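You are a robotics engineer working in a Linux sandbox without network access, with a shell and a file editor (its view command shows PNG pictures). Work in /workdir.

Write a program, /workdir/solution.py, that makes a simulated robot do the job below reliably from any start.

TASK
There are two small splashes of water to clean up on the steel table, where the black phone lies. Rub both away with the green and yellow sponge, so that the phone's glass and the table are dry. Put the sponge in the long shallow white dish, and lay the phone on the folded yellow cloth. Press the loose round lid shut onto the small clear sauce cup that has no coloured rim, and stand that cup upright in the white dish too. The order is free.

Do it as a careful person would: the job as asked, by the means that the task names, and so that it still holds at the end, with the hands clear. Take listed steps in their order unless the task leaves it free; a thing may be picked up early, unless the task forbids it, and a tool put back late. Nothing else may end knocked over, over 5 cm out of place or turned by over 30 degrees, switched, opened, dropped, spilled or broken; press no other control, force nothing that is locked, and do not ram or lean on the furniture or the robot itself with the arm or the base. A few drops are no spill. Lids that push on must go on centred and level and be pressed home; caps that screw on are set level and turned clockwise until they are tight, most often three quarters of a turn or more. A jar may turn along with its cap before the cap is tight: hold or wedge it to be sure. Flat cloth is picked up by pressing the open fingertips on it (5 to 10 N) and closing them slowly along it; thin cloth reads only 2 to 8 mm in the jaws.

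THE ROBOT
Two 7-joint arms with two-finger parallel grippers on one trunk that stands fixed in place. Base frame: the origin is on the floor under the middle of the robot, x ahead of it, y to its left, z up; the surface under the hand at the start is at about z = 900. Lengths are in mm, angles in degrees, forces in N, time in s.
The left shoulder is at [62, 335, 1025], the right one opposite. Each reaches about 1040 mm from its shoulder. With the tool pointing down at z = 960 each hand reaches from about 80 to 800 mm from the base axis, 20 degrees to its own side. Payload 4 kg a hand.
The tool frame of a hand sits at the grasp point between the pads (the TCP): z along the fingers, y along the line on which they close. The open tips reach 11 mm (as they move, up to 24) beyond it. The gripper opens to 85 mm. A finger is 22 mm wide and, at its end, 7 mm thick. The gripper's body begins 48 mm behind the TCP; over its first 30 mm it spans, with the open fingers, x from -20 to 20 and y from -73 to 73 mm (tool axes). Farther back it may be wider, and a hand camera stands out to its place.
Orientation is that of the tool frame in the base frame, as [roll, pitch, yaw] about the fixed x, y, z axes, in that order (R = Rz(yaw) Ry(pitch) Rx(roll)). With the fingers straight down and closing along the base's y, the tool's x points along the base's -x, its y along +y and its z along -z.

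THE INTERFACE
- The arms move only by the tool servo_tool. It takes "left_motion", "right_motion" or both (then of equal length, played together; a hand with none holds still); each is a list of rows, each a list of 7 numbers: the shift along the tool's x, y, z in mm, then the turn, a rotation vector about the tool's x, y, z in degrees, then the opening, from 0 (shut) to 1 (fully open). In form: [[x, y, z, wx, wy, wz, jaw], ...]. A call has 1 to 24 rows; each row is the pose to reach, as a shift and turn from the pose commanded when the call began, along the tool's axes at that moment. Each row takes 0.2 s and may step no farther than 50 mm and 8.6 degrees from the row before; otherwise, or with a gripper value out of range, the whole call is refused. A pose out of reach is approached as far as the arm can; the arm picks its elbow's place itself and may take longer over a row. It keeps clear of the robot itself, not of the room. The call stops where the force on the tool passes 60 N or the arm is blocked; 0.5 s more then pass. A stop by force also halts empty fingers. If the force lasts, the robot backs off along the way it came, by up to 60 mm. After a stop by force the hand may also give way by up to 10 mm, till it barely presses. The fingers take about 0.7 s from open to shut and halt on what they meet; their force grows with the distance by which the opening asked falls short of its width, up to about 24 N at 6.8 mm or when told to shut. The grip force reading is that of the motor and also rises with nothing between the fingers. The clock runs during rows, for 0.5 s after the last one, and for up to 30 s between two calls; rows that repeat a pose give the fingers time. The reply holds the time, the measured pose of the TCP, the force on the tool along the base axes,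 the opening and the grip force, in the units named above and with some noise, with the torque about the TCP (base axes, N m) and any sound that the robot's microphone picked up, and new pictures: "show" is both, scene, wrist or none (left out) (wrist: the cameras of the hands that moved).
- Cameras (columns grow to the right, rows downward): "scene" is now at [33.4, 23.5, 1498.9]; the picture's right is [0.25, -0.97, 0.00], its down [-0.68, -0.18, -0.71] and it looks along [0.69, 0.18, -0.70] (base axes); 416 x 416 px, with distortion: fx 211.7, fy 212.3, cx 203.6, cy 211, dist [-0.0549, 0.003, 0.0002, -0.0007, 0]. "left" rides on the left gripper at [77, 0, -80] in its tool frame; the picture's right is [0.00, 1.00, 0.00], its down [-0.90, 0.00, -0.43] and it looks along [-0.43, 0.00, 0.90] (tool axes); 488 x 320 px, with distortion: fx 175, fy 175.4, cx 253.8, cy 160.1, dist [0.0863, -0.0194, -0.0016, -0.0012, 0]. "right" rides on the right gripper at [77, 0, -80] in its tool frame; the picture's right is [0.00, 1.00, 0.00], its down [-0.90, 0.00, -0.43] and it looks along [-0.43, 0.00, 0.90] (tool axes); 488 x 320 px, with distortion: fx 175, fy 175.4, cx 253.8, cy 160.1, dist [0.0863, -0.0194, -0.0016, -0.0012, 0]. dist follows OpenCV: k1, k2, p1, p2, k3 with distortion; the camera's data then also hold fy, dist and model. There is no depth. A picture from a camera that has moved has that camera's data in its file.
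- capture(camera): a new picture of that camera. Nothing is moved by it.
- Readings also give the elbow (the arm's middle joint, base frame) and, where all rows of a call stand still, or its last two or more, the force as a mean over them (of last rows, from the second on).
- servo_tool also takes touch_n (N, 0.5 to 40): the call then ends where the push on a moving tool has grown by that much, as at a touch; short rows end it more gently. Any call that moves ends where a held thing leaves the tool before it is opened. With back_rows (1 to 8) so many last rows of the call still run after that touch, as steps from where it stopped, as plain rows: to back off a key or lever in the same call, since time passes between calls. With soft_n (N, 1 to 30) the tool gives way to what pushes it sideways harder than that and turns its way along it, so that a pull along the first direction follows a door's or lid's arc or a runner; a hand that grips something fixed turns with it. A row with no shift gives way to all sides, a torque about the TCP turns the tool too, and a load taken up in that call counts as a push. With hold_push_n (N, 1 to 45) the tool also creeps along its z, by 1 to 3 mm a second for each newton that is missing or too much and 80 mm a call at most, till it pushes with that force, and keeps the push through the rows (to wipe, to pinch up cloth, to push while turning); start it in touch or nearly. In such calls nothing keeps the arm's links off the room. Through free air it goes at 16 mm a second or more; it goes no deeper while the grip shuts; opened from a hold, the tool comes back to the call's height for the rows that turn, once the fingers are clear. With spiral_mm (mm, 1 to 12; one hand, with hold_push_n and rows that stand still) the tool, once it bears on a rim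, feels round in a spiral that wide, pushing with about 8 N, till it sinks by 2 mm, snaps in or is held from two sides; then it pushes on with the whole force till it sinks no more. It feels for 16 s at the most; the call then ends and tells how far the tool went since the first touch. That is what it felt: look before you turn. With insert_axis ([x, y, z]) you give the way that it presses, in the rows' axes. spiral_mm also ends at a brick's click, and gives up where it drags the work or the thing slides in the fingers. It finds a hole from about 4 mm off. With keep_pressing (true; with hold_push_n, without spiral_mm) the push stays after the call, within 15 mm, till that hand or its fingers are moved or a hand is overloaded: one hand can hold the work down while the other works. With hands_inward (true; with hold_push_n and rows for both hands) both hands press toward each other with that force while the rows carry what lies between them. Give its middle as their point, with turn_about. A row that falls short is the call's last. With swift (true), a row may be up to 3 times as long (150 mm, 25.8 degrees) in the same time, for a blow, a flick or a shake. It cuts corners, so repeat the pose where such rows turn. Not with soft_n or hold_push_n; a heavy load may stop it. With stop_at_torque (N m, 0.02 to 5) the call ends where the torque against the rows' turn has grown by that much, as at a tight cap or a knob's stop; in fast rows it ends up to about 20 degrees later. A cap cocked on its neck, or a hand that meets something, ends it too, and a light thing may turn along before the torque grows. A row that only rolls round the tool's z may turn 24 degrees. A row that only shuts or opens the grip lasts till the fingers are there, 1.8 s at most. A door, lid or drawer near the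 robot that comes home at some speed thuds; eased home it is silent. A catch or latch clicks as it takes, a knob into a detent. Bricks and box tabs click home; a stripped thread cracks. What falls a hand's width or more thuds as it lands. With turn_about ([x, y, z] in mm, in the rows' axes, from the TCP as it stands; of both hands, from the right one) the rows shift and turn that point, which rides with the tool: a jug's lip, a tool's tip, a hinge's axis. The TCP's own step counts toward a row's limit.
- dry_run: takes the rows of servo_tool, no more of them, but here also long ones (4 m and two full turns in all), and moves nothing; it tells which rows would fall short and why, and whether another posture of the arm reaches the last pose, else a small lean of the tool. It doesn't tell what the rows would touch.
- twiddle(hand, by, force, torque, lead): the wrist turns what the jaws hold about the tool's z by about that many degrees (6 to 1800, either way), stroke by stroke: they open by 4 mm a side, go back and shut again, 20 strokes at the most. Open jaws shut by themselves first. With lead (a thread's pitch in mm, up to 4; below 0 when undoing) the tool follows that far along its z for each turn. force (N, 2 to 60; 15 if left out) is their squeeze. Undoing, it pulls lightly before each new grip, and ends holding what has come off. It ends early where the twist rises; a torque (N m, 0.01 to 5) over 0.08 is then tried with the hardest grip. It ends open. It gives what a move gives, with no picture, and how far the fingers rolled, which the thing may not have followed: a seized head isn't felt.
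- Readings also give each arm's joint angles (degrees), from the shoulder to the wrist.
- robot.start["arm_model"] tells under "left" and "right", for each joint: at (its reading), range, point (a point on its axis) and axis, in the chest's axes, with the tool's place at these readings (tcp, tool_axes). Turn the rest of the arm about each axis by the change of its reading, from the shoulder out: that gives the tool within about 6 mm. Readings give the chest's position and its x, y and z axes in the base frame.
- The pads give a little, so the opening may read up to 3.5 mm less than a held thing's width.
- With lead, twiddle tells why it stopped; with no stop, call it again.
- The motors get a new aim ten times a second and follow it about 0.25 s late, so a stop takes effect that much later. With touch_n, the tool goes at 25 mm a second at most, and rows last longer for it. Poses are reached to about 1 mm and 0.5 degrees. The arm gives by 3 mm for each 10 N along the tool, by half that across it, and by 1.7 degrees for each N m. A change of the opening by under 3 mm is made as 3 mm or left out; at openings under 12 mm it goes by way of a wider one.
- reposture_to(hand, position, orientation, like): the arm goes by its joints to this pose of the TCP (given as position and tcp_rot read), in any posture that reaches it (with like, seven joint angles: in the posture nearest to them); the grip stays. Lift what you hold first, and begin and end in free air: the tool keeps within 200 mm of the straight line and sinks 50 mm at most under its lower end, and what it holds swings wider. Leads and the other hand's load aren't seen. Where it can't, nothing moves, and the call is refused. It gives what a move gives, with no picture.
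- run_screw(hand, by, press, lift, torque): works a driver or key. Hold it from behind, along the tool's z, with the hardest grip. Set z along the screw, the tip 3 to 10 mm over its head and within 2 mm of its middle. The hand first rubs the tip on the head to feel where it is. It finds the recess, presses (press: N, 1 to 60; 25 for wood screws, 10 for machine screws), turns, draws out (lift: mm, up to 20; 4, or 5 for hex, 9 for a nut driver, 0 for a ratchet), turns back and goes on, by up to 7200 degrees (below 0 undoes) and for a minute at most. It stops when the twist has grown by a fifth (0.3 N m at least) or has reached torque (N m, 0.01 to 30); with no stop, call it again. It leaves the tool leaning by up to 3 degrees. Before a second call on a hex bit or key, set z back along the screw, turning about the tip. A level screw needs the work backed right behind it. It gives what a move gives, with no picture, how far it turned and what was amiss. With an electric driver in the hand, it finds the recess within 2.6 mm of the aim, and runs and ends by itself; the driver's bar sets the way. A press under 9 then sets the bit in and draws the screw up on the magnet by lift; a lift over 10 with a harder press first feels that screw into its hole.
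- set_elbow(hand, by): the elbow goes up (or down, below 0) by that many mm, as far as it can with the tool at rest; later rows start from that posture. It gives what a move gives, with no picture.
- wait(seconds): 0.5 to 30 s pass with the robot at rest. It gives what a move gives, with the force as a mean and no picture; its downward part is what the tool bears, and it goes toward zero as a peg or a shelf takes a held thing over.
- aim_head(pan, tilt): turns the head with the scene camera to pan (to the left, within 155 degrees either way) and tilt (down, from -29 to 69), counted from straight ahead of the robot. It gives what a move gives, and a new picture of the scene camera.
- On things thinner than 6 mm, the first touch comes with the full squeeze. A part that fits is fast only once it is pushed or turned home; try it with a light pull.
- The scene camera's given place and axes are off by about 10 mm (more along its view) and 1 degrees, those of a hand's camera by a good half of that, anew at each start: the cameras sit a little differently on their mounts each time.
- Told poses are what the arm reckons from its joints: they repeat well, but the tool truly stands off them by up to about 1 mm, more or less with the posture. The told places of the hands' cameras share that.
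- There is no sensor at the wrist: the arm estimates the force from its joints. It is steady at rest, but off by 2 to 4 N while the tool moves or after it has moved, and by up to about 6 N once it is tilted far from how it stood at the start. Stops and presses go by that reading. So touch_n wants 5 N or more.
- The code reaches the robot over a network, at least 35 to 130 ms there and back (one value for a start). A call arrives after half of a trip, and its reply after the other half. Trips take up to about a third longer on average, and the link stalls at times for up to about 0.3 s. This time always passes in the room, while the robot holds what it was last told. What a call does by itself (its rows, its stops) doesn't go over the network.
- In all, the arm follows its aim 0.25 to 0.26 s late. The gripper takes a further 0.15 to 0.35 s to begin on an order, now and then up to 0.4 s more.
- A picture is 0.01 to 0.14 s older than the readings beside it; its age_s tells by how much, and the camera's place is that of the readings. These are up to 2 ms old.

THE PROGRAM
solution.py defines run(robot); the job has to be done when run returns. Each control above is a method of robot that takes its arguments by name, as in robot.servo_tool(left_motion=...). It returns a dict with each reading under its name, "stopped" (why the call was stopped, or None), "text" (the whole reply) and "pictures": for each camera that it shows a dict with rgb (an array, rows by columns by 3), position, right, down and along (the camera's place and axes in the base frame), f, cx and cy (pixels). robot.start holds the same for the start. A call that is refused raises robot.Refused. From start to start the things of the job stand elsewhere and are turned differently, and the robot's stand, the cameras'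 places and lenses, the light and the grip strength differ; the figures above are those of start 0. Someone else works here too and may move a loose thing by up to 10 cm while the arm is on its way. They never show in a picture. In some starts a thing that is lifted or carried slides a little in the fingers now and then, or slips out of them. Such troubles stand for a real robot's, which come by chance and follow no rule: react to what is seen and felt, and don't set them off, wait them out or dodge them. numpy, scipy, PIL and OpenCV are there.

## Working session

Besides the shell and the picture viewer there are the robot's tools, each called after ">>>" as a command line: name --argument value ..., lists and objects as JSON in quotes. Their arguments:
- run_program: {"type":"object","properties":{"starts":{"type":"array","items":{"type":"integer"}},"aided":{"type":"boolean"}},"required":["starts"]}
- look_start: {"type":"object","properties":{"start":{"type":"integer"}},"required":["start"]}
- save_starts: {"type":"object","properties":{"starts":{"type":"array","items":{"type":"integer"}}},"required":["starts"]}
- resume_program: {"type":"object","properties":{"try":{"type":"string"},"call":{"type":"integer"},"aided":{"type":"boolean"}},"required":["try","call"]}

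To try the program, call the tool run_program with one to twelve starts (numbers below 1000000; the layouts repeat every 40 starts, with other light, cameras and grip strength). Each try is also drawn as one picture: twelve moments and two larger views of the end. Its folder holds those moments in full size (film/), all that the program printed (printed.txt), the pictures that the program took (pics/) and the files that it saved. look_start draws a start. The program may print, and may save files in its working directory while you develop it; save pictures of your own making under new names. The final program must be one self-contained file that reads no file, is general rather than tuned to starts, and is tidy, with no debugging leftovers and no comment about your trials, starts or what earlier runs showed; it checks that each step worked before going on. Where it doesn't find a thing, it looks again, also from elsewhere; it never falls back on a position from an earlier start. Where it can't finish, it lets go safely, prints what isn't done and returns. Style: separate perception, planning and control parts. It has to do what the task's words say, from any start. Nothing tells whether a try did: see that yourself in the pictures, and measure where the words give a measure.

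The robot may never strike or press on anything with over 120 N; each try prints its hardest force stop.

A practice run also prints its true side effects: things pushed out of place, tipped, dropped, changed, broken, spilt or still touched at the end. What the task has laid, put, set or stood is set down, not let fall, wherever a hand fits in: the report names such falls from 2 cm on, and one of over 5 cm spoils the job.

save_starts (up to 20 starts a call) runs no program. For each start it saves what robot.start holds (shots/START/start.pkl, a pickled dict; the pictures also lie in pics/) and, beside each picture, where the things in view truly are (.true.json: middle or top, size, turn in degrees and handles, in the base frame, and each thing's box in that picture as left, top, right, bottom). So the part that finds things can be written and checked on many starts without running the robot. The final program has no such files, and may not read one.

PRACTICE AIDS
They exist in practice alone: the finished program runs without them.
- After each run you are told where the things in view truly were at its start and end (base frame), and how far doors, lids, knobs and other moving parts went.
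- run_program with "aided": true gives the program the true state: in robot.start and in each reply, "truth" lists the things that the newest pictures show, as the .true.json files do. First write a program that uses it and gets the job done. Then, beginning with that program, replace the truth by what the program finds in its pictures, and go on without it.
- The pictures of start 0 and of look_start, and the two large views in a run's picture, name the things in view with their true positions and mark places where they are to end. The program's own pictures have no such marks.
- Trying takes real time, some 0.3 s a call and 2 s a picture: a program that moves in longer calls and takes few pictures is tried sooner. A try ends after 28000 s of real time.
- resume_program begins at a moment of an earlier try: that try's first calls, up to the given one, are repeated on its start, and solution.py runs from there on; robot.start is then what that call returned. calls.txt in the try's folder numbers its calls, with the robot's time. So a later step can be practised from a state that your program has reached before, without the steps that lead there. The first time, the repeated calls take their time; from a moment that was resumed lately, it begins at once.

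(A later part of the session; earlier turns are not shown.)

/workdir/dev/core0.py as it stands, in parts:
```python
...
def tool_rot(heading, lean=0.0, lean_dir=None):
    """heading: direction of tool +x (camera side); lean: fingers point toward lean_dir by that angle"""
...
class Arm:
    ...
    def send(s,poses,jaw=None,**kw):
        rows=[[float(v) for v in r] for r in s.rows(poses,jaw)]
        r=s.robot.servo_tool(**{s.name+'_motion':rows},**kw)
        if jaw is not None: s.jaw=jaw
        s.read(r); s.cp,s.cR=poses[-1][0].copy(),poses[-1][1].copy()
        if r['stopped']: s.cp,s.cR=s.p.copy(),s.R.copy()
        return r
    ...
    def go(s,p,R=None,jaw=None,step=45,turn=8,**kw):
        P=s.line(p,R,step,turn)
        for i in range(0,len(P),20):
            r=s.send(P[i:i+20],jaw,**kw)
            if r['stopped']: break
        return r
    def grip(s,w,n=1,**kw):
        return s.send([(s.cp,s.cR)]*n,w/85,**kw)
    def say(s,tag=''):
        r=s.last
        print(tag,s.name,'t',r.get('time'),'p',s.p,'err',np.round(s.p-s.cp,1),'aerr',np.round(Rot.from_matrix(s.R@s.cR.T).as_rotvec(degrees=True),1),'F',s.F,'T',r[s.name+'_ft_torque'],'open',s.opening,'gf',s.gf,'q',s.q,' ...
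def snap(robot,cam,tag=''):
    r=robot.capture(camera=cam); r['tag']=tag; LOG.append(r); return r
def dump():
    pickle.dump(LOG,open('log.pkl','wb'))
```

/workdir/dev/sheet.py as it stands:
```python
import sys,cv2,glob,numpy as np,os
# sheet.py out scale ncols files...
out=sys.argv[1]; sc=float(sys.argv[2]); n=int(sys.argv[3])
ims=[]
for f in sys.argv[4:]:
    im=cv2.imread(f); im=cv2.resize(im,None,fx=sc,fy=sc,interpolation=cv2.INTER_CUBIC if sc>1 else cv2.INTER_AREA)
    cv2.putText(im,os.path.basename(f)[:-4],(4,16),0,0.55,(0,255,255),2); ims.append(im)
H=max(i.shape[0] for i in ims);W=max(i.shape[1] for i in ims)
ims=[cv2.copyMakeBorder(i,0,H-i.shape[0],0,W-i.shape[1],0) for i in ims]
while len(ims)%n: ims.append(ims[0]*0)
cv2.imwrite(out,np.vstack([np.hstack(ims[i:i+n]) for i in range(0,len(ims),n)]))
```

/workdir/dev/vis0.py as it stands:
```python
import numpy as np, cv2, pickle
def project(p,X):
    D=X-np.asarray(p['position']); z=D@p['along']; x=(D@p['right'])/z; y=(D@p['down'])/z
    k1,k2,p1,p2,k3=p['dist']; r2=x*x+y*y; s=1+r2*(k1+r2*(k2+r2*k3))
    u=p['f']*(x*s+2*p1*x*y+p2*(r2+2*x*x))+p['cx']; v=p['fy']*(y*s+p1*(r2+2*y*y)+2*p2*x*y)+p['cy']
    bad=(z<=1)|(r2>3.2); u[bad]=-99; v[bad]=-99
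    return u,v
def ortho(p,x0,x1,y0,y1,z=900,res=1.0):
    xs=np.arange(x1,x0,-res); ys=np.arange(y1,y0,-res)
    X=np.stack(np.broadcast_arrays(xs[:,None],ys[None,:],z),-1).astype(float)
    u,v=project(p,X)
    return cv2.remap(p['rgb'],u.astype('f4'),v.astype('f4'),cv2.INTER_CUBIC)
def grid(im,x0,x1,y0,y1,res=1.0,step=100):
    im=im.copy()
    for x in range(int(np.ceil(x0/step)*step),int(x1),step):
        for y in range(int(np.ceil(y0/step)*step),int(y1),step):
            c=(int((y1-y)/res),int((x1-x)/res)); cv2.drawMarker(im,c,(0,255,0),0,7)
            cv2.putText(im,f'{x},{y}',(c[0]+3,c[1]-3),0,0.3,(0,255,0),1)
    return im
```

View /workdir/dev/v.png

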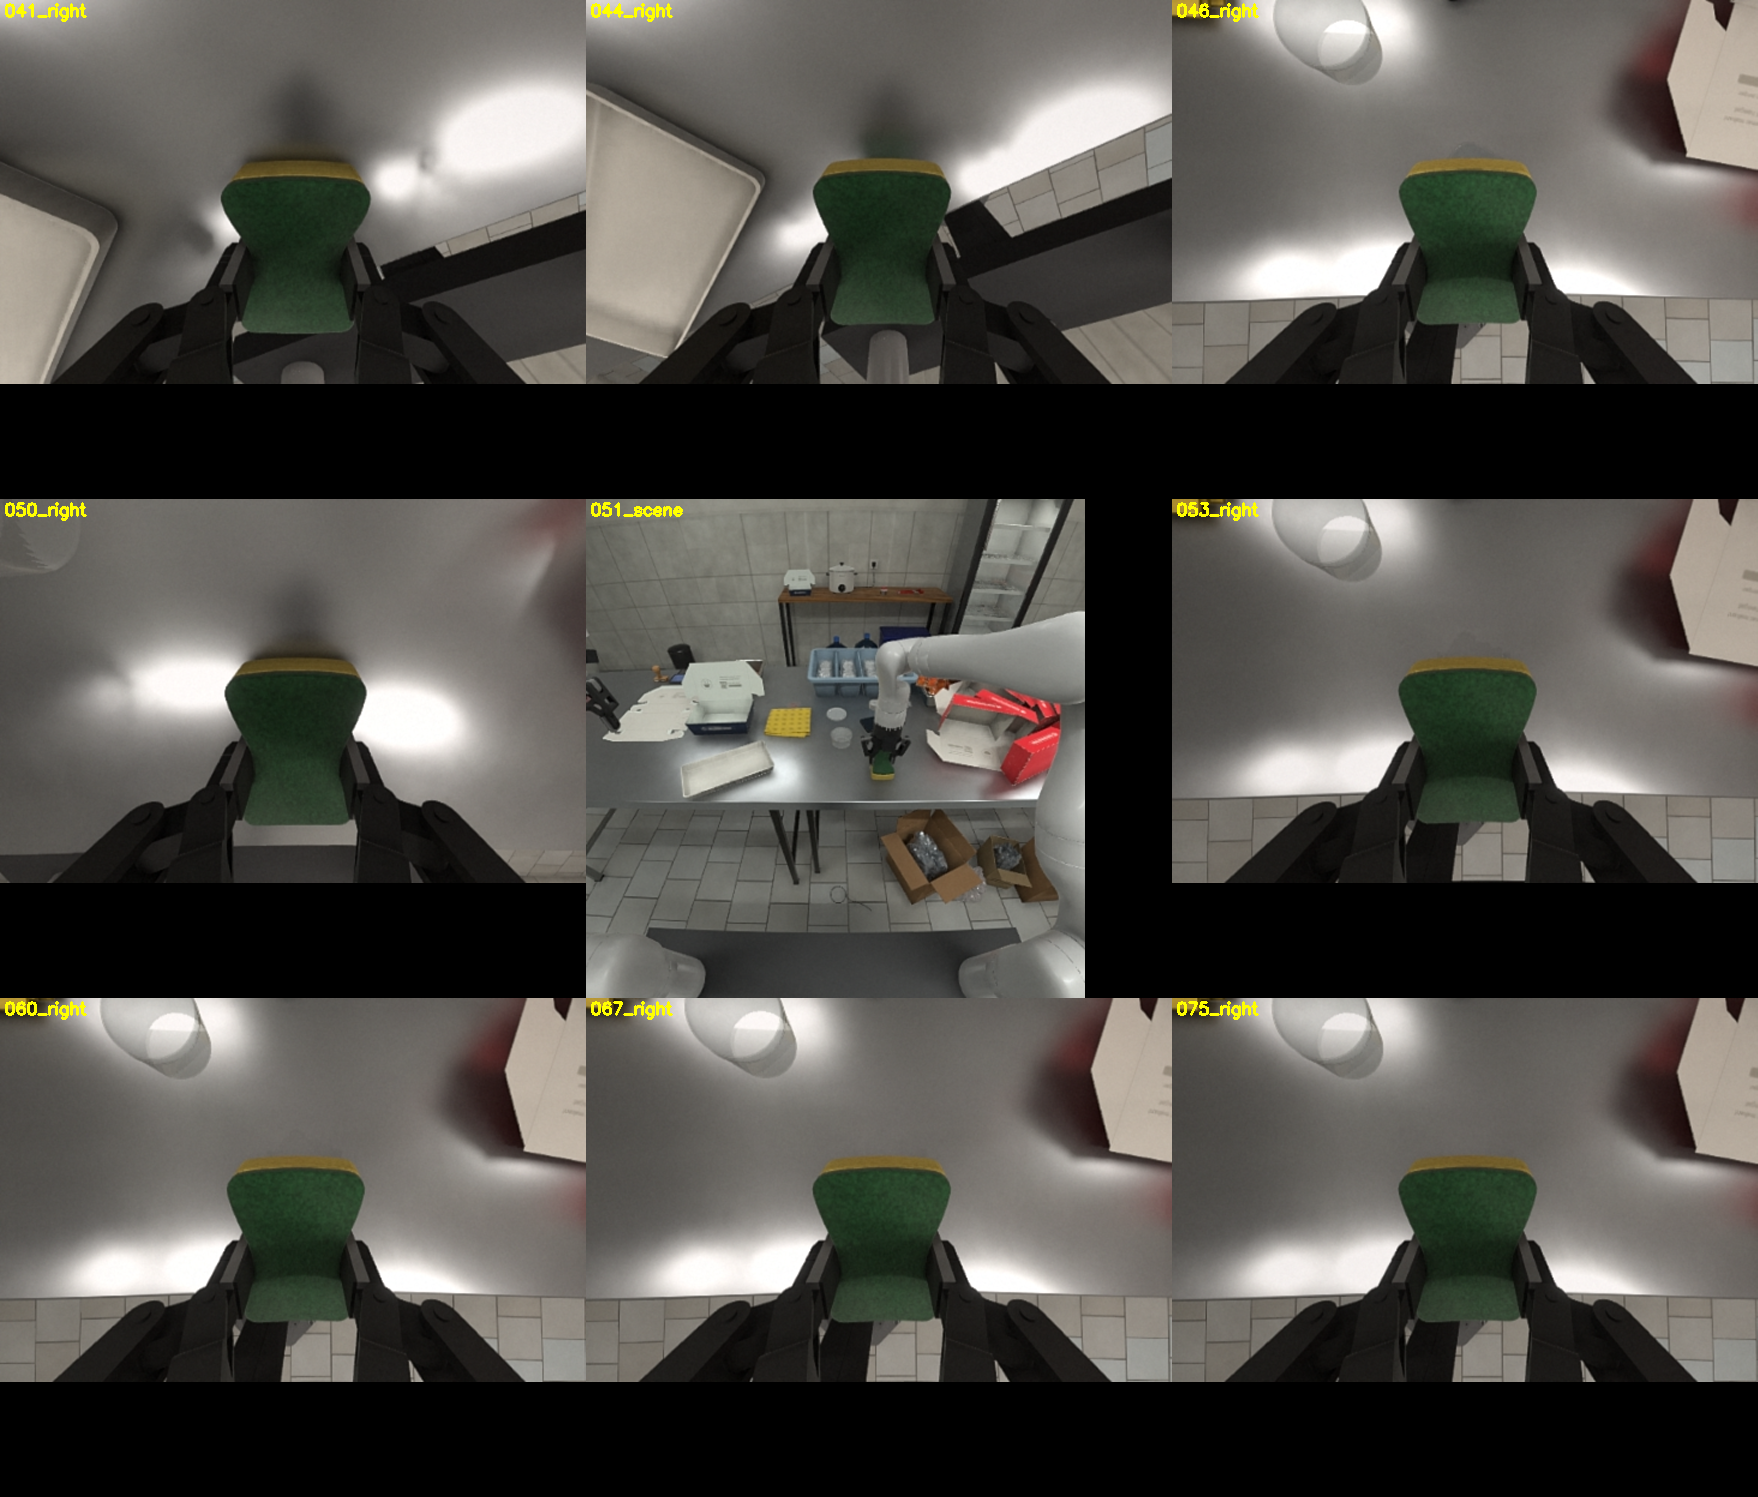

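```bash
cd /workdir; sed -n 30,42p runs/005_start0/calls.txt; cat > dev/e3.py <<'E'
def tr(r,name):
    for t in r.get('truth',[]):
        if t['name']==name and 'centre' in t: return t
def run(robot):
    L=Arm(robot,'left'); R=Arm(robot,'right'); R.jaw=45/85
    np.set_printoptions(suppress=True,linewidth=250)
    V=tool_rot(0)
    look=lambda:(R.go([445,-150,1000],tool_rot(0,25)),snap(robot,'right'))
    look()
    R.go([560,-150,960],V); R.go([560,-150,934],V,step=5); R.say('light')
    R.go([560,-150,960],V)
    look()
    for amp,z in [(10,934),(10,934),(25,931),(35,930)]:
        R.go([560,-150,960],V); R.go([560,-150,z],V,step=10)
        P=[(np.array([560,-150+amp*math.sin(a),z]),V) for a in np.arange(1,13)*2*math.pi/12]
        R.send(P); R.say('wipe')
        R.go([560,-150,960],V)
        look()
    # phone
    V=tool_rot(11,6)
    def lookp():
        R.go([670,-205,1000],tool_rot(11,25)); r=snap(robot,'right'); print(tr(r,'mobile phone'))
    lookp()
    c=np.array([781,-188,0.]); u=np.array([-math.sin(math.radians(19)),math.cos(math.radians(19)),0])
    for z in [944,941]:
        R.go(c+[0,0,970],V); R.go(c+[0,0,z],V,step=5); R.say('on phone')
        P=[(c+[0,0,z]+u*20*math.sin(a),V) for a in np.arange(1,7)*2*math.pi/24]
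        R.send(P); R.say('wipe')
        R.go(R.cp+[0,0,30],V)
        lookp()
    dump()
E
cat dev/core0.py dev/e3.py > solution.py
```

```text
30 50.7 s servo_tool
31 52.0 s servo_tool
32 53.8 s servo_tool
33 53.9 s capture
34 54.9 s servo_tool
35 54.9 s capture
36 57.5 s servo_tool
37 57.5 s capture
38 59.7 s servo_tool
39 62.2 s servo_tool
40 62.2 s capture
41 62.3 s capture
42 63.7 s servo_tool
```

>>> resume_program --try "runs/005_start0" --call 34 --aided true

```text
start 0: the program ran to its end; ended at 115 s after 45 calls; force stops 0; side effects: sponge is still touched; picture: runs/006_start0/film.png
truly, at the start (base frame, mm): sponge middle [489.0, 93.0, 916.0]; ladle rest top [548.0, 311.0, 904.0], turned 27.0 degrees; sauce cup middle [674.0, -34.0, 920.0], turned 93.0 degrees; ladle rest middle [548.0, 311.0, 912.0], turned 27.0 degrees; mobile phone middle [781.0, -188.0, 904.0], turned 19.0 degrees; folded cleaning cloth middle [780.0, 155.0, 910.0], turned -90.0 degrees; lid side flap middle [640.0, -332.0, 933.0], turned to 15.7 degrees (shut 104.0, open 0.0); box lid middle [615.0, -444.0, 916.0], turned to 7.8 degrees (shut 98.0, open 0.0); fried-chicken box middle [699.0, -465.0, 987.0], turned 80.0 degrees
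truly, at the end (base frame, mm): sponge middle [674.0, -203.0, 979.0]; ladle rest top [548.0, 311.0, 904.0], turned 27.0 degrees; sauce cup middle [674.0, -34.0, 920.0], turned 93.0 degrees; ladle rest middle [548.0, 311.0, 912.0], turned 27.0 degrees; mobile phone middle [781.0, -188.0, 904.0], turned 19.0 degrees; folded cleaning cloth middle [780.0, 155.0, 910.0], turned -90.0 degrees; lid side flap middle [640.0, -332.0, 933.0], turned to 15.7 degrees (shut 104.0, open 0.0); lid side flap middle [710.0, -401.0, 930.0], turned to 0.0 degrees (shut 104.0, open 0.0); crumpled wrapper middle [892.0, -275.0, 911.0], turned -90.0 degrees; box lid middle [615.0, -444.0, 916.0], turned to 7.8 degrees (shut 98.0, open 0.0); sauce cup lid middle [830.0, -20.0, 905.0], turned -90.0 degrees; fried-chicken box middle [699.0, -465.0, 987.0], turned 80.0 degrees; lid side flap middle [845.0, -413.0, 964.0], turned to 1.9 degrees (shut 104.0, open 0.0); box lid middle [638.0, -492.0, 916.0], turned to 9.8 degrees (shut 98.0, open 0.0); box lid middle [760.0, -487.0, 935.0], turned to 1.5 degrees (shut 98.0, open 0.0); fried-chicken box middle [704.0, -550.0, 982.0], turned 54.0 degrees
truly, parts that move: lid side flap turns from 104 (shut) to 0 (open) degrees: 15.7 at the start, 15.7 to 15.7 on the way, 15.7 at the end; box lid turns from 98 (shut) to 0 (open) degrees: 7.8 at the start, 7.8 to 7.8 on the way, 7.8 at the end; box lid turns from 98 (shut) to 0 (open) degrees: 98.4 at the start, 98.4 to 98.4 on the way, 98.4 at the end; lid side flap turns from 104 (shut) to 0 (open) degrees: 15.7 at the start, 15.7 to 15.7 on the way, 15.7 at the end; box lid turns from 98 (shut) to 0 (open) degrees: 7.8 at the start, 7.8 to 7.8 on the way, 7.8 at the end; box lid turns from 98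 (shut) to 0 (open) degrees: 9.8 at the start, 9.8 to 9.8 on the way, 9.8 at the end; lid side flap turns from 104 (shut) to 0 (open) degrees: 1.3 at the start, 1.3 to 1.3 on the way, 1.3 at the end; lid side flap turns from 104 (shut) to 0 (open) degrees: 3.6 at the start, 3.6 to 3.6 on the way, 3.6 at the end
light right t 60.0 p [ 561.1 -149.4  935.7] err [1.1 0.6 1.7] aerr [-0.2  0.1  0.2] F [ 0.7 -0.3  3.2] T [0.06, 0.19, 0.25] open 46.8 gf 6.6 q [ 15.5  35.8  -7.5  77.3   4.9  67.4 -23.3] stop None
wipe right t 67.6 p [ 560.5 -150.3  935.4] err [ 0.5 -0.3  1.4] aerr [-0.3 -0.1  0.1] F [ 0.5 -2.   0.8] T [0.04, 0.06, 0.11] open 46.8 gf 5.4 q [ 16.5  35.5  -5.7  77.8   4.   66.9 -22.6] stop None
wipe right t 75.5 p [ 560.9 -150.8  935. ] err [ 0.9 -0.8  1. ] aerr [-0.2 -0.   0.1] F [ 2.6 -0.7  2.1] T [-0.21, 0.24, 0.06] open 46.8 gf 6.3 q [ 16.2  35.6  -5.9  77.7   3.9  67.  -22.5] stop None
wipe right t 83.2 p [ 561.1 -151.4  932.8] err [ 1.1 -1.4  1.8] aerr [-0.3 -0.2  0.1] F [ 1.1 -3.4  3.4] T [0.26, 0.24, 0.08] open 47.2 gf 6.4 q [ 17.2  35.5  -4.3  78.1   3.1  66.4 -21.9] stop None
wipe right t 91.2 p [ 561.2 -151.3  932.1] err [ 1.2 -1.3  2.1] aerr [-0.3 -0.2  0.2] F [ 0.5 -4.6  4.5] T [0.39, 0.14, 0.2] open 47.2 gf 6.8 q [ 18.1  35.6  -2.8  78.1   2.2  66.4 -21. ] stop None
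{'name': 'mobile phone', 'centre': [781.0, -188.0, 904.0], 'size': [74.0, 156.0, 9.0], 'yaw': 19.0, 'tilt': 0, 'foot_top_z': [900.0, 909.0]}
on phone right t 99.6 p [ 775.5 -188.8  945.9] err [-5.5 -0.8  1.9] aerr [ 0.1 -1.2 -0.2] F [ 1.3 -1.3  2.3] T [0.21, 0.16, 0.16] open 46.8 gf 5.2 q [11.  64.5 -0.5 16.9  0.6 91.4 -0.4] stop None
wipe right t 101.4 p [ 768.4 -169.8  944.9] err [-6.1 -0.7  0.9] aerr [ 0.1 -1.1 -0.2] F [ 2.5 -2.5  0.9] T [0.16, 0.28, 0.28] open 46.8 gf 5.7 q [12.7 63.3 -0.4 19.7  0.7 89.9 -2. ] stop None
{'name': 'mobile phone', 'centre': [781.0, -188.0, 904.0], 'size': [74.0, 156.0, 9.0], 'yaw': 19.0, 'tilt': 0, 'foot_top_z': [900.0, 909.0]}
on phone right t 109.0 p [ 775.4 -188.6  944. ] err [-5.6 -0.6  3. ] aerr [ 0.5 -1.5  0. ] F [1.5 1.1 3.6] T [-0.24, 0.21, 0.11] open 46.8 gf 6.1 q [10.9 63.4 -0.7 19.7  0.4 89.2 -0.1] stop None
wipe right t 110.8 p [ 769.1 -171.3  943.3] err [-5.4 -2.2  2.3] aerr [ 0.1 -1.1 -0.1] F [ 2.5 -2.5  2. ] T [0.17, 0.3, 0.03] open 46.8 gf 6.6 q [12.6 63.4 -0.4 19.7  0.7 89.7 -1.8] stop None
{'name': 'mobile phone', 'centre': [781.0, -188.0, 904.0], 'size': [74.0, 156.0, 9.0], 'yaw': 19.0, 'tilt': 0, 'foot_top_z': [900.0, 909.0]}
```

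```bash
cd /workdir; cat > dev/v3.py <<'E'
from vis0 import *
L=pickle.load(open('../runs/006_start0/log.pkl','rb'))
P=[list(r['pictures'].values())[0] for r in L]
a=[ortho(p,490,630,-220,-80,res=0.45) for p in P[:6]]
a=[np.clip((i.astype(float)-np.median(i))*3+128,0,255).astype('u1') for i in a]
b=[ortho(p,710,850,-280,-93.4,z=909,res=0.45) for p in P[6:]]
b=[np.clip(i*2.0,0,255).astype('u1') for i in b]
A=np.hstack(a);B=np.hstack(b); B=cv2.copyMakeBorder(B,0,0,0,A.shape[1]-B.shape[1],0)
cv2.imwrite('v.png',np.vstack([A,B])[:,:,::-1])
E
cd dev; python3 v3.py
```

```text
(no output)
```

View /workdir/dev/v.png

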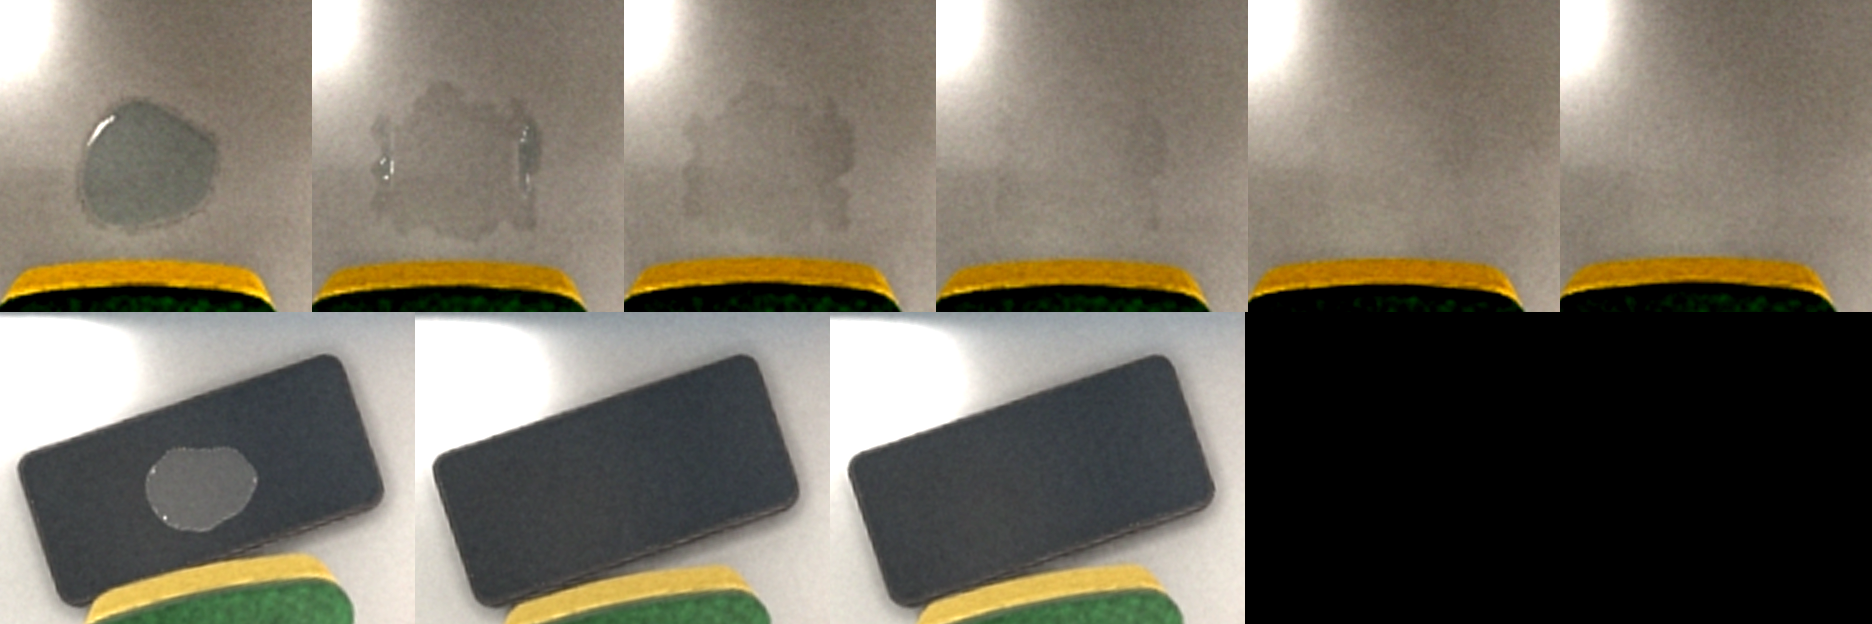

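```bash
cd /workdir; cat >> dev/core0.py <<'E'
np.set_printoptions(suppress=True,linewidth=250)
def tr(r,name):
    for t in r.get('truth',[]):
        if t['name']==name and 'centre' in t: return {k:v for k,v in t.items() if k not in('name','box','size')}
def extra(r):
    return [l for l in r['text'].split('\n') if not l.startswith(('left','right','chest','head','time'))]
def tip(w): return 24.2-57.15*(1-math.sqrt(1-((w/2-5)/57.15)**2))
def tcp_for(c,h,lean,w,zt,dx=1.5):
    th=math.radians(lean); t=tip(w)
    a=t*math.sin(th)-11*math.cos(th)*min(1,lean/15)+dx
    return np.array([c[0]-a*math.cos(math.radians(h)),c[1]-a*math.sin(math.radians(h)),zt+t*math.cos(th)+11*math.sin(th)])
E
cat > dev/e4.py <<'E'
def run(robot):
    L=Arm(robot,'left'); R=Arm(robot,'right')
    h,l=22,28; V=tool_rot(h,l)
    p=tcp_for([830,-20],h,l,78,901)
    R.go([600,-150,1100],V)
    R.go(p+[-25,-10,70],V); snap(robot,'right')
    R.go(p+[0,0,20],V); R.say('above')
    R.go(p,V,step=4); R.say('down'); snap(robot,'right')
    R.grip(74,2); R.say('grip'); r=snap(robot,'right'); print(tr(r,'sauce cup lid'))
    R.go(p+[0,0,20],V,step=5); R.go(p+[-20,-10,70],V); R.say('lift'); r=snap(robot,'right'); print(tr(r,'sauce cup lid'))
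    q=tcp_for([674,-34],h,l,78,901)
    R.go(q+[0,0,60],V); R.say('over'); r=snap(robot,'right'); print(tr(r,'sauce cup lid'),tr(r,'sauce cup'))
    R.go(q+[0,0,45],V); R.say('over'); r=snap(robot,'right'); print(tr(r,'sauce cup lid'),tr(r,'sauce cup'))
    R.go(q+[0,0,25],V,step=1,touch_n=5); R.say('touch'); print(extra(R.last)); r=snap(robot,'right'); print(tr(r,'sauce cup lid'),tr(r,'sauce cup'))
    for k in range(7):
        R.go(R.cp+[0,0,-1.5],V,step=0.5); R.say('push'); print(extra(R.last)); r=snap(robot,'right'); print(tr(r,'sauce cup lid'),tr(r,'sauce cup'))
    dump()
E
cat dev/core0.py dev/e4.py > solution.py
```

```text
(no output)
```

>>> resume_program --try "runs/004_start0" --call 5 --aided true

```text
start 0: the program ran to its end; ended at 39 s after 31 calls; force stops 0; side effects: sauce cup/cap is still touched; picture: runs/007_start0/film.png
truly, at the start (base frame, mm): sponge middle [489.0, 93.0, 916.0]; ladle rest top [548.0, 311.0, 904.0], turned 27.0 degrees; sauce cup middle [674.0, -34.0, 920.0], turned 93.0 degrees; ladle rest middle [548.0, 311.0, 912.0], turned 27.0 degrees; mobile phone middle [781.0, -188.0, 904.0], turned 19.0 degrees; folded cleaning cloth middle [780.0, 155.0, 910.0], turned -90.0 degrees; lid side flap middle [640.0, -332.0, 933.0], turned to 15.7 degrees (shut 104.0, open 0.0); box lid middle [615.0, -444.0, 916.0], turned to 7.8 degrees (shut 98.0, open 0.0); fried-chicken box middle [699.0, -465.0, 987.0], turned 80.0 degrees
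truly, at the end (base frame, mm): sponge middle [489.0, 93.0, 916.0]; ladle rest top [548.0, 311.0, 904.0], turned 27.0 degrees; sauce cup middle [676.0, -35.0, 919.0], turned 93.0 degrees; ladle rest middle [548.0, 311.0, 912.0], turned 27.0 degrees; mobile phone middle [781.0, -188.0, 904.0], turned 19.0 degrees; folded cleaning cloth middle [780.0, 155.0, 910.0], turned -90.0 degrees; sauce cup lid middle [676.0, -35.0, 939.0], turned -90.0 degrees; lid side flap middle [640.0, -332.0, 933.0], turned to 15.7 degrees (shut 104.0, open 0.0); lid side flap middle [874.0, 275.0, 1016.0], turned to -0.0 degrees (shut 101.0, open 0.0); bag of plastic spoons middle [1068.0, -74.0, 945.0], turned -90.0 degrees; bag of plastic spoons middle [1068.0, 27.0, 945.0], turned -90.0 degrees; cutlery tray middle [1068.0, -124.0, 950.0], turned -90.0 degrees; lid side flap middle [845.0, -413.0, 964.0], turned to 1.9 degrees (shut 104.0, open 0.0); box lid middle [615.0, -444.0, 916.0], turned to 7.8 degrees (shut 98.0, open 0.0); fried-chicken box middle [699.0, -465.0, 987.0], turned 80.0 degrees; rice meal box middle [785.0, 395.0, 929.0], turned -88.0 degrees
truly, parts that move: lid side flap turns from 104 (shut) to 0 (open) degrees: 15.7 at the start, 15.7 to 15.7 on the way, 15.7 at the end; box lid turns from 98 (shut) to 0 (open) degrees: 7.8 at the start, 7.8 to 7.8 on the way, 7.8 at the end; box lid turns from 98 (shut) to 0 (open) degrees: 98.4 at the start, 98.4 to 98.4 on the way, 98.4 at the end; lid side flap turns from 104 (shut) to 0 (open) degrees: 15.7 at the start, 15.7 to 15.7 on the way, 15.7 at the end; box lid turns from 98 (shut) to 0 (open) degrees: 7.8 at the start, 7.8 to 7.8 on the way, 7.8 at the end; box lid turns from 98 (shut) to 0 (open) degrees: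 9.8 at the start, 9.8 to 9.8 on the way, 9.8 at the end; lid side flap turns from 104 (shut) to 0 (open) degrees: 1.3 at the start, 1.3 to 1.3 on the way, 1.3 at the end; lid side flap turns from 104 (shut) to 0 (open) degrees: 3.6 at the start, 3.6 to 3.6 on the way, 3.6 at the end
.28, 0.07] open 78.5 gf 18.5 q [ 21.9  37.8  -8.2  77.8  12.3  37.3 -13.1] stop None
[]
{'centre': [675.0, -35.0, 939.0], 'yaw': -90.0, 'tilt': 0, 'foot_top_z': [934.0, 944.0]} {'centre': [675.0, -35.0, 920.0], 'yaw': 93.0, 'tilt': 0, 'foot_top_z': [900.0, 939.0]}
push right t 33.1 p [676.6 -33.5 951.4] err [-0.1  0.2  2.7] aerr [-0.  -0.1  0.1] F [0.5 0.9 5. ] T [-0.28, 0.37, 0.0] open 78.5 gf 18.7 q [ 22.   37.7  -8.1  78.   12.4  37.1 -13.1] stop None
[]
{'centre': [675.0, -35.0, 939.0], 'yaw': -90.0, 'tilt': 0, 'foot_top_z': [934.0, 944.0]} {'centre': [675.0, -35.0, 919.0], 'yaw': 93.0, 'tilt': 0, 'foot_top_z': [900.0, 939.0]}
push right t 34.4 p [677.  -33.3 951.4] err [0.3 0.4 4.2] aerr [-0.  -0.1  0.1] F [0.6 0.9 5.9] T [-0.28, 0.36, 0.0] open 78.5 gf 18.7 q [ 21.9  37.8  -8.1  77.9  12.4  37.1 -13.1] stop None
[]
{'centre': [675.0, -35.0, 939.0], 'yaw': -90.0, 'tilt': 0, 'foot_top_z': [934.0, 944.0]} {'centre': [675.0, -35.0, 919.0], 'yaw': 93.0, 'tilt': 0, 'foot_top_z': [900.0, 939.0]}
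push right t 35.6 p [676.7 -33.4 951.3] err [0.  0.3 5.6] aerr [ 0.  -0.3  0.1] F [1.4 1.  7.8] T [-0.28, 0.28, 0.0] open 78.5 gf 18.7 q [ 22.   37.7  -8.   78.1  12.4  36.8 -13.2] stop None
[]
{'centre': [675.0, -35.0, 939.0], 'yaw': -90.0, 'tilt': 0, 'foot_top_z': [934.0, 944.0]} {'centre': [675.0, -35.0, 919.0], 'yaw': 93.0, 'tilt': 0, 'foot_top_z': [900.0, 939.0]}
push right t 36.8 p [676.9 -33.4 951.2] err [0.2 0.3 7. ] aerr [ 0.1 -0.3  0.1] F [0.4 1.4 8.9] T [-0.26, 0.29, 0.0] open 78.5 gf 18.6 q [ 21.9  37.7  -8.2  78.1  12.4  36.8 -13.1] stop None
[]
{'centre': [675.0, -35.0, 939.0], 'yaw': -90.0, 'tilt': 0, 'foot_top_z': [934.0, 944.0]} {'centre': [675.0, -35.0, 919.0], 'yaw': 93.0, 'tilt': 0, 'foot_top_z': [900.0, 939.0]}
push right t 38.1 p [677.  -33.3 951.1] err [0.3 0.4 8.4] aerr [ 0.1 -0.5  0.1] F [ 0.9  1.4 10.9] T [-0.26, 0.29, 0.0] open 78.5 gf 18.5 q [ 21.9  37.7  -8.1  78.3  12.4  36.4 -13.2] stop None
[]
{'centre': [675.0, -35.0, 939.0], 'yaw': -90.0, 'tilt': 0, 'foot_top_z': [934.0, 944.0]} {'centre': [676.0, -35.0, 919.0], 'yaw': 93.0, 'tilt': 0, 'foot_top_z': [900.0, 939.0]}
push right t 39.3 p [677.2 -33.3 951. ] err [0.5 0.4 9.8] aerr [ 0.1 -0.6  0.1] F [ 0.8  1.2 11.9] T [-0.26, 0.29, 0.0] open 78.5 gf 18.5 q [ 21.9  37.7  -8.1  78.3  12.4  36.3 -13.2] stop None
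[]
{'centre': [676.0, -35.0, 939.0], 'yaw': -90.0, 'tilt': 0, 'foot_top_z': [934.0, 944.0]} {'centre': [676.0, -35.0, 919.0], 'yaw': 93.0, 'tilt': 0, 'foot_top_z': [900.0, 939.0]}
```

```bash
cd /workdir; head -16 runs/007_start0/printed.txt | cut -c1-230; cd runs/007_start0/pics;  python3 ../../../dev/sheet.py ../../../dev/v.png 1.3 3 $(ls *_right.png | grep -v ^000 | sed -n '1,8p;14p')
```

```text
above right t 18.8 p [831.8 -19.5 935.4] err [-0.2 -0.3 -2.2] aerr [-0.1  0.1  0.1] F [1.4 0.  0.3] T [-0.11, 0.3, 0.19] open 85.1 gf 0.0 q [19.9 62.7 -8.7 29.4  8.9 60.2 -2.4] stop None
down right t 20.4 p [832.4 -19.7 916.4] err [ 0.4 -0.5 -1.2] aerr [-0.2 -0.1  0. ] F [1.9 1.5 0.2] T [-0.14, 0.35, 0.17] open 85.1 gf 0.1 q [19.7 63.1 -8.5 32.3  9.  57.  -2.7] stop None
grip right t 22.2 p [831.9 -19.6 917.1] err [-0.1 -0.4 -0.5] aerr [-0.  -0.1  0.1] F [1.9 2.1 0.7] T [-0.08, 0.27, 0.01] open 78.5 gf 18.8 q [19.7 62.9 -8.6 32.6  9.  56.8 -2.7] stop None
{'centre': [830.0, -21.0, 905.0], 'yaw': -90.0, 'tilt': 0, 'foot_top_z': [900.0, 910.0]}
lift right t 24.7 p [812.5 -29.9 985.5] err [ 0.5 -0.7 -2.1] aerr [-0.1  0.1  0.1] F [ 1.5  1.6 -2.1] T [-0.1, 0.14, 0.11] open 78.5 gf 18.8 q [19.3 57.  -8.9 32.7  8.5 62.8 -2.3] stop None
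{'centre': [810.0, -31.0, 973.0], 'yaw': -90.0, 'tilt': 0, 'foot_top_z': [968.0, 978.0]}
over right t 26.1 p [676.1 -34.  976.9] err [ 0.1 -0.8 -0.7] aerr [-0.1 -0.2  0.1] F [ 2.4  0.9 -0.9] T [0.06, 0.43, 0.01] open 78.5 gf 18.1 q [ 21.7  36.3  -8.7  75.6  11.9  40.9 -12.4] stop None
{'centre': [674.0, -35.0, 965.0], 'yaw': -90.0, 'tilt': 0, 'foot_top_z': [960.0, 969.0]} {'centre': [674.0, -34.0, 920.0], 'yaw': 93.0, 'tilt': 0, 'foot_top_z': [900.0, 939.0]}
over right t 27.0 p [676.3 -33.5 961.5] err [ 0.3 -0.3 -1.1] aerr [-0.1 -0.   0.1] F [1.8 0.8 0. ] T [-0.09, 0.24, 0.15] open 78.5 gf 18.1 q [ 21.8  37.2  -8.5  76.9  12.2  38.8 -12.8] stop None
{'centre': [674.0, -35.0, 949.0], 'yaw': -90.0, 'tilt': 0, 'foot_top_z': [944.0, 954.0]} {'centre': [674.0, -34.0, 920.0], 'yaw': 93.0, 'tilt': 0, 'foot_top_z': [900.0, 939.0]}
touch right t 30.6 p [676.7 -33.7 951.7] err [0. 0. 0.] aerr [0. 0. 0.] F [0.6 1.3 1.5] T [-0.22, 0.28, 0.07] open 78.5 gf 18.7 q [ 21.9  37.8  -8.2  77.7  12.3  37.4 -13. ] stop stopped in row 15 (right hand): the force on the to
["stopped in row 15 (right hand): the force on the tool changed by as much as was asked; the commanded pose now lies on the row's line, as far along as the tool got"]
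{'centre': [675.0, -35.0, 939.0], 'yaw': -90.0, 'tilt': 0, 'foot_top_z': [935.0, 944.0]} {'centre': [675.0, -35.0, 920.0], 'yaw': 93.0, 'tilt': 0, 'foot_top_z': [900.0, 939.0]}
push right t 31.8 p [676.8 -33.6 951.5] err [0.1 0.1 1.3] aerr [-0.1 -0.   0.1] F [0.7 1.2 3.5] T [-0.23, 0.28, 0.07] open 78.5 gf 18.5 q [ 21.9  37.8  -8.2  77.8  12.3  37.3 -13.1] stop None
[]
{'centre': [675.0, -35.0, 939.0], 'yaw': -90.0, 'tilt': 0, 'foot_top_z': [934.0, 944.0]} {'centre': [675.0, -35.0, 920.0], 'yaw': 93.0, 'tilt': 0, 'foot_top_z': [900.0, 939.0]}
```

View /workdir/dev/v.png

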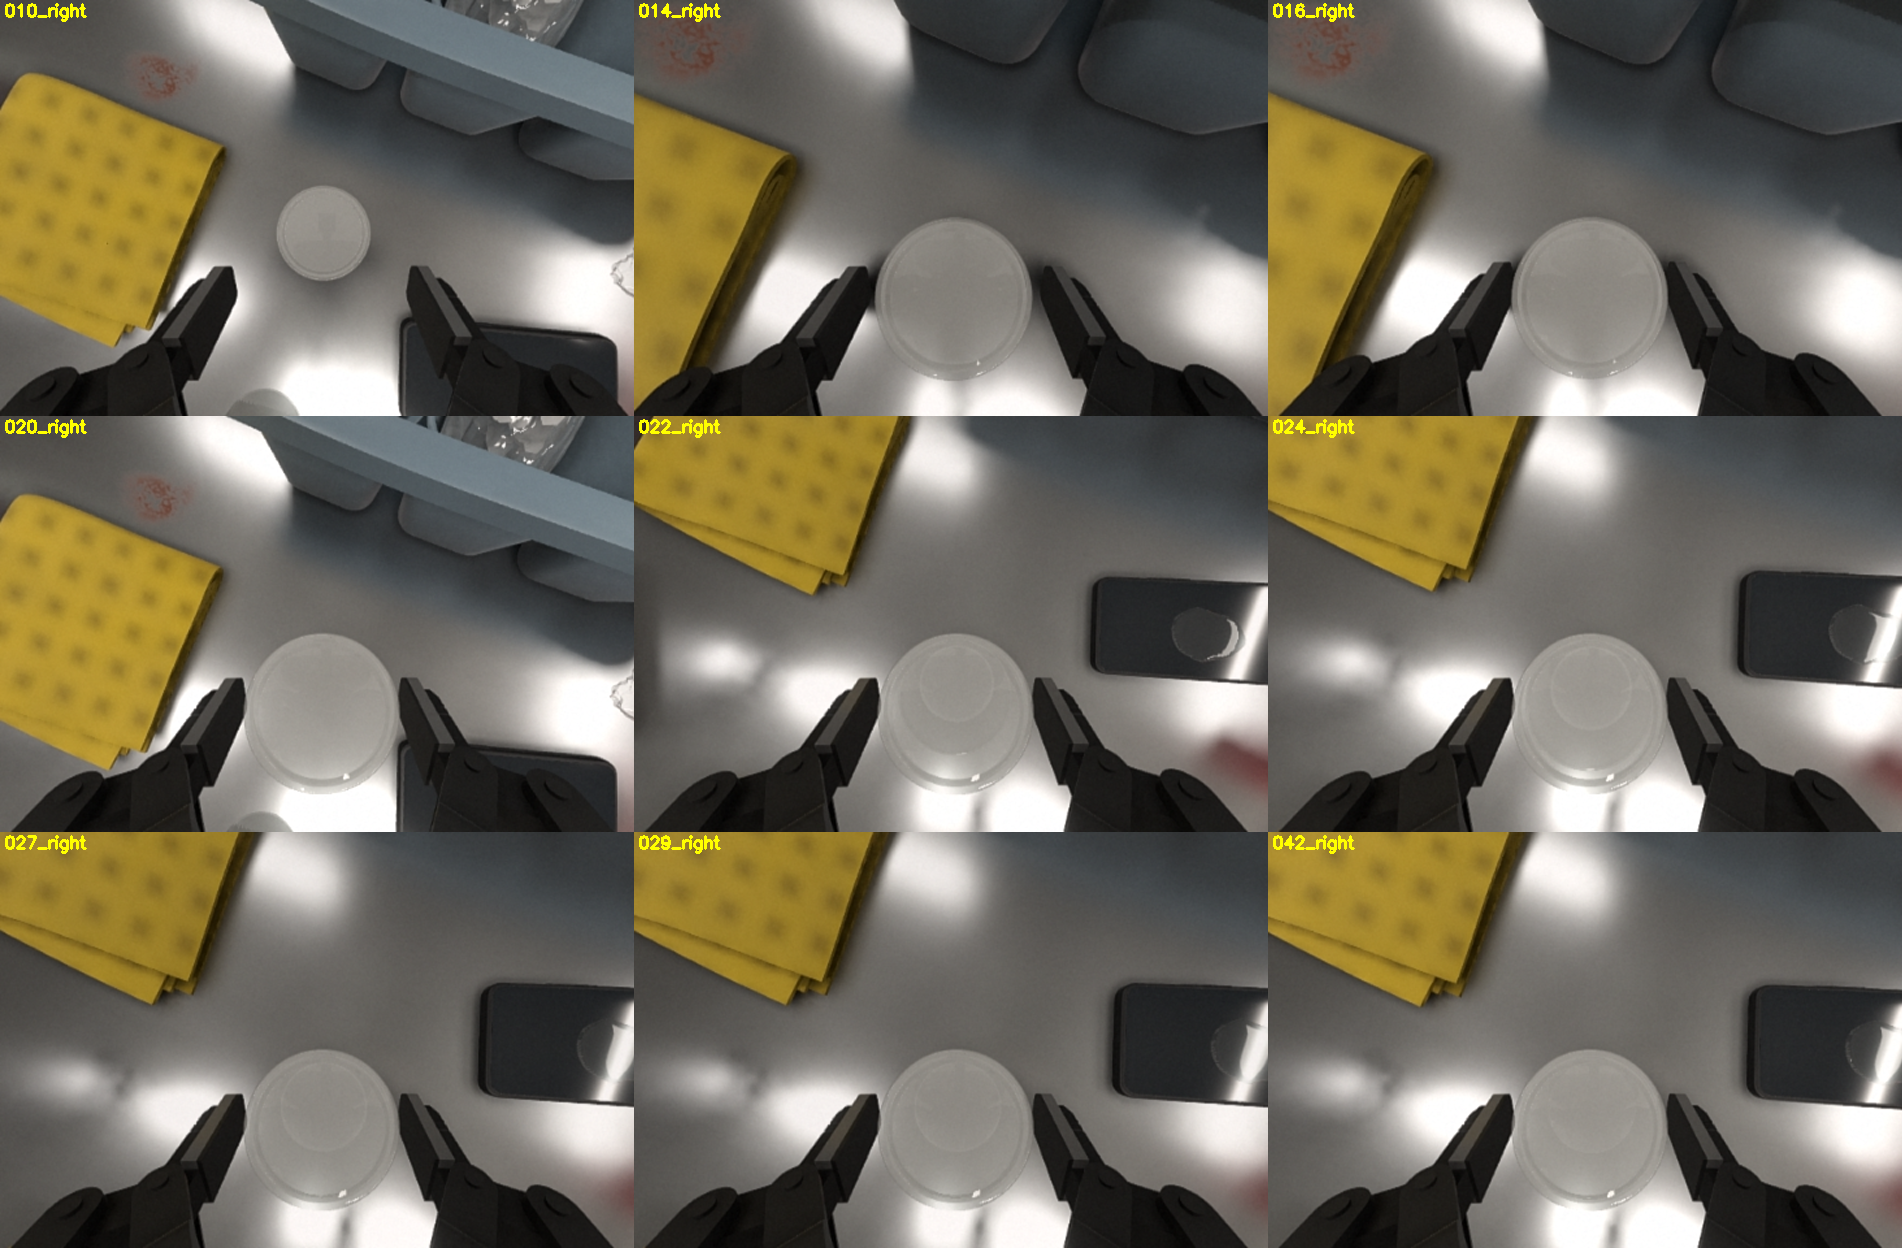

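```bash
cd /workdir; tail -3 runs/007_start0/calls.txt; cat > dev/e5.py <<'E'
def run(robot):
    L=Arm(robot,'left'); R=Arm(robot,'right'); R.jaw=74/85
    V=R.cR
    for k in range(10):
        R.go(R.cp+[0,0,-2.5],V,step=0.5); R.say('push'); print(extra(R.last)); r=snap(robot,'right'); print(tr(r,'sauce cup lid'),tr(r,'sauce cup'))
        if R.F[2]>36: break
    R.go(R.cp+[0,0,60],V,step=5); R.say('lift'); print(extra(R.last)); r=snap(robot,'right'); print(tr(r,'sauce cup lid'),tr(r,'sauce cup'))
    snap(robot,'scene')
    dump()
E
cat dev/core0.py dev/e5.py > solution.py
```

```text
34 38.1 s capture
35 39.3 s servo_tool
36 39.4 s capture
```

>>> resume_program --try "runs/007_start0" --call 35 --aided true

```text
start 0: the program ran to its end; ended at 59 s after 23 calls; force stops 0; side effects: sauce cup/cap is still touched; picture: runs/008_start0/film.png
truly, at the start (base frame, mm): sponge middle [489.0, 93.0, 916.0]; ladle rest top [548.0, 311.0, 904.0], turned 27.0 degrees; sauce cup middle [674.0, -34.0, 920.0], turned 93.0 degrees; ladle rest middle [548.0, 311.0, 912.0], turned 27.0 degrees; mobile phone middle [781.0, -188.0, 904.0], turned 19.0 degrees; folded cleaning cloth middle [780.0, 155.0, 910.0], turned -90.0 degrees; lid side flap middle [640.0, -332.0, 933.0], turned to 15.7 degrees (shut 104.0, open 0.0); box lid middle [615.0, -444.0, 916.0], turned to 7.8 degrees (shut 98.0, open 0.0); fried-chicken box middle [699.0, -465.0, 987.0], turned 80.0 degrees
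truly, at the end (base frame, mm): sponge middle [489.0, 93.0, 916.0]; ladle rest top [548.0, 311.0, 904.0], turned 27.0 degrees; sauce cup middle [675.0, -35.0, 965.0], turned 93.0 degrees; ladle rest middle [548.0, 311.0, 912.0], turned 27.0 degrees; mobile phone middle [781.0, -188.0, 904.0], turned 19.0 degrees; folded cleaning cloth middle [780.0, 155.0, 910.0], turned -90.0 degrees; sauce cup lid middle [675.0, -35.0, 983.0], turned -90.0 degrees; lid side flap middle [640.0, -332.0, 933.0], turned to 15.7 degrees (shut 104.0, open 0.0); lid side flap middle [874.0, 275.0, 1016.0], turned to -0.0 degrees (shut 101.0, open 0.0); bag of plastic spoons middle [1068.0, -74.0, 945.0], turned -90.0 degrees; bag of plastic spoons middle [1068.0, 27.0, 945.0], turned -90.0 degrees; cutlery tray middle [1068.0, -124.0, 950.0], turned -90.0 degrees; lid side flap middle [845.0, -413.0, 964.0], turned to 1.9 degrees (shut 104.0, open 0.0); box lid middle [615.0, -444.0, 916.0], turned to 7.8 degrees (shut 98.0, open 0.0); fried-chicken box middle [699.0, -465.0, 987.0], turned 80.0 degrees; sauce sachet middle [926.0, -403.0, 959.0], turned -15.0 degrees
truly, parts that move: lid side flap turns from 104 (shut) to 0 (open) degrees: 15.7 at the start, 15.7 to 15.7 on the way, 15.7 at the end; box lid turns from 98 (shut) to 0 (open) degrees: 7.8 at the start, 7.8 to 7.8 on the way, 7.8 at the end; box lid turns from 98 (shut) to 0 (open) degrees: 98.4 at the start, 98.4 to 98.4 on the way, 98.4 at the end; lid side flap turns from 104 (shut) to 0 (open) degrees: 15.7 at the start, 15.7 to 15.7 on the way, 15.7 at the end; box lid turns from 98 (shut) to 0 (open) degrees: 7.8 at the start, 7.8 to 7.8 on the way, 7.8 at the end; box lid turns from 98 (shut) to 0 (open) degrees: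 9.8 at the start, 9.8 to 9.8 on the way, 9.8 at the end; lid side flap turns from 104 (shut) to 0 (open) degrees: 1.3 at the start, 1.3 to 1.3 on the way, 1.3 at the end; lid side flap turns from 104 (shut) to 0 (open) degrees: 3.6 at the start, 3.6 to 3.6 on the way, 3.6 at the end
78.5 gf 18.9 q [ 22.1  38.   -7.7  79.3  12.6  34.4 -13.5] stop None
[]
{'centre': [677.0, -34.0, 938.0], 'yaw': -90.0, 'tilt': 0, 'foot_top_z': [933.0, 942.0]} {'centre': [677.0, -34.0, 919.0], 'yaw': 93.0, 'tilt': 0, 'foot_top_z': [899.0, 939.0]}
push right t 49.0 p [678.8 -32.3 941.7] err [1.6 1.1 5.4] aerr [ 0.3 -0.4  0. ] F [ 0.3  0.9 16.3] T [-0.17, 0.18, 0.13] open 78.5 gf 19.6 q [ 22.2  38.2  -7.6  79.5  12.7  34.1 -13.7] stop None
[]
{'centre': [677.0, -34.0, 938.0], 'yaw': -90.0, 'tilt': 0, 'foot_top_z': [933.0, 942.0]} {'centre': [677.0, -34.0, 919.0], 'yaw': 93.0, 'tilt': 0, 'foot_top_z': [899.0, 939.0]}
push right t 50.6 p [678.7 -32.7 939.2] err [1.5 0.7 5.4] aerr [ 0.3 -0.4  0. ] F [ 0.3  1.5 16.7] T [-0.09, 0.29, 0.1] open 77.9 gf 19.0 q [ 22.2  38.4  -7.6  79.7  12.7  33.6 -13.7] stop None
[]
{'centre': [677.0, -34.0, 938.0], 'yaw': -90.0, 'tilt': 0, 'foot_top_z': [933.0, 942.0]} {'centre': [677.0, -34.0, 919.0], 'yaw': 93.0, 'tilt': 0, 'foot_top_z': [899.0, 939.0]}
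push right t 52.2 p [678.6 -32.6 936.2] err [1.4 0.8 4.9] aerr [ 0.3 -0.4  0. ] F [ 0.2  1.2 16.7] T [-0.19, 0.17, 0.17] open 77.9 gf 18.4 q [ 22.3  38.6  -7.5  79.9  12.8  33.3 -13.7] stop None
[]
{'centre': [677.0, -34.0, 938.0], 'yaw': -90.0, 'tilt': 0, 'foot_top_z': [933.0, 942.0]} {'centre': [677.0, -34.0, 919.0], 'yaw': 93.0, 'tilt': 0, 'foot_top_z': [899.0, 939.0]}
push right t 53.8 p [678.6 -32.4 933.9] err [1.4 1.  5.1] aerr [ 0.2 -0.4  0. ] F [-0.1  0.4 16.5] T [-0.19, 0.21, 0.21] open 77.9 gf 18.7 q [ 22.3  38.7  -7.4  80.   12.9  33.  -13.9] stop None
[]
{'centre': [677.0, -34.0, 938.0], 'yaw': -90.0, 'tilt': 0, 'foot_top_z': [933.0, 942.0]} {'centre': [677.0, -34.0, 919.0], 'yaw': 93.0, 'tilt': 0, 'foot_top_z': [899.0, 939.0]}
push right t 55.4 p [678.7 -32.3 931.2] err [1.5 1.1 4.9] aerr [ 0.2 -0.4  0. ] F [-0.3  0.3 16.6] T [-0.22, 0.03, 0.3] open 77.9 gf 18.3 q [ 22.4  38.9  -7.3  80.3  12.9  32.7 -13.9] stop None
[]
{'centre': [677.0, -34.0, 938.0], 'yaw': -90.0, 'tilt': 0, 'foot_top_z': [933.0, 942.0]} {'centre': [677.0, -34.0, 919.0], 'yaw': 93.0, 'tilt': 0, 'foot_top_z': [899.0, 939.0]}
lift right t 58.4 p [676.7 -33.5 976.7] err [-0.5 -0.1 -9.6] aerr [-0.2  0.6 -0. ] F [-0.5  1.9 -1.4] T [-0.38, 0.1, -0.21] open 77.9 gf 17.3 q [ 21.7  36.4  -8.6  75.3  11.6  41.1 -12.2] stop None
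[]
{'centre': [675.0, -35.0, 983.0], 'yaw': -90.0, 'tilt': 1, 'foot_top_z': [978.0, 988.0]} {'centre': [675.0, -35.0, 965.0], 'yaw': 93.0, 'tilt': 1, 'foot_top_z': [944.0, 985.0]}
```

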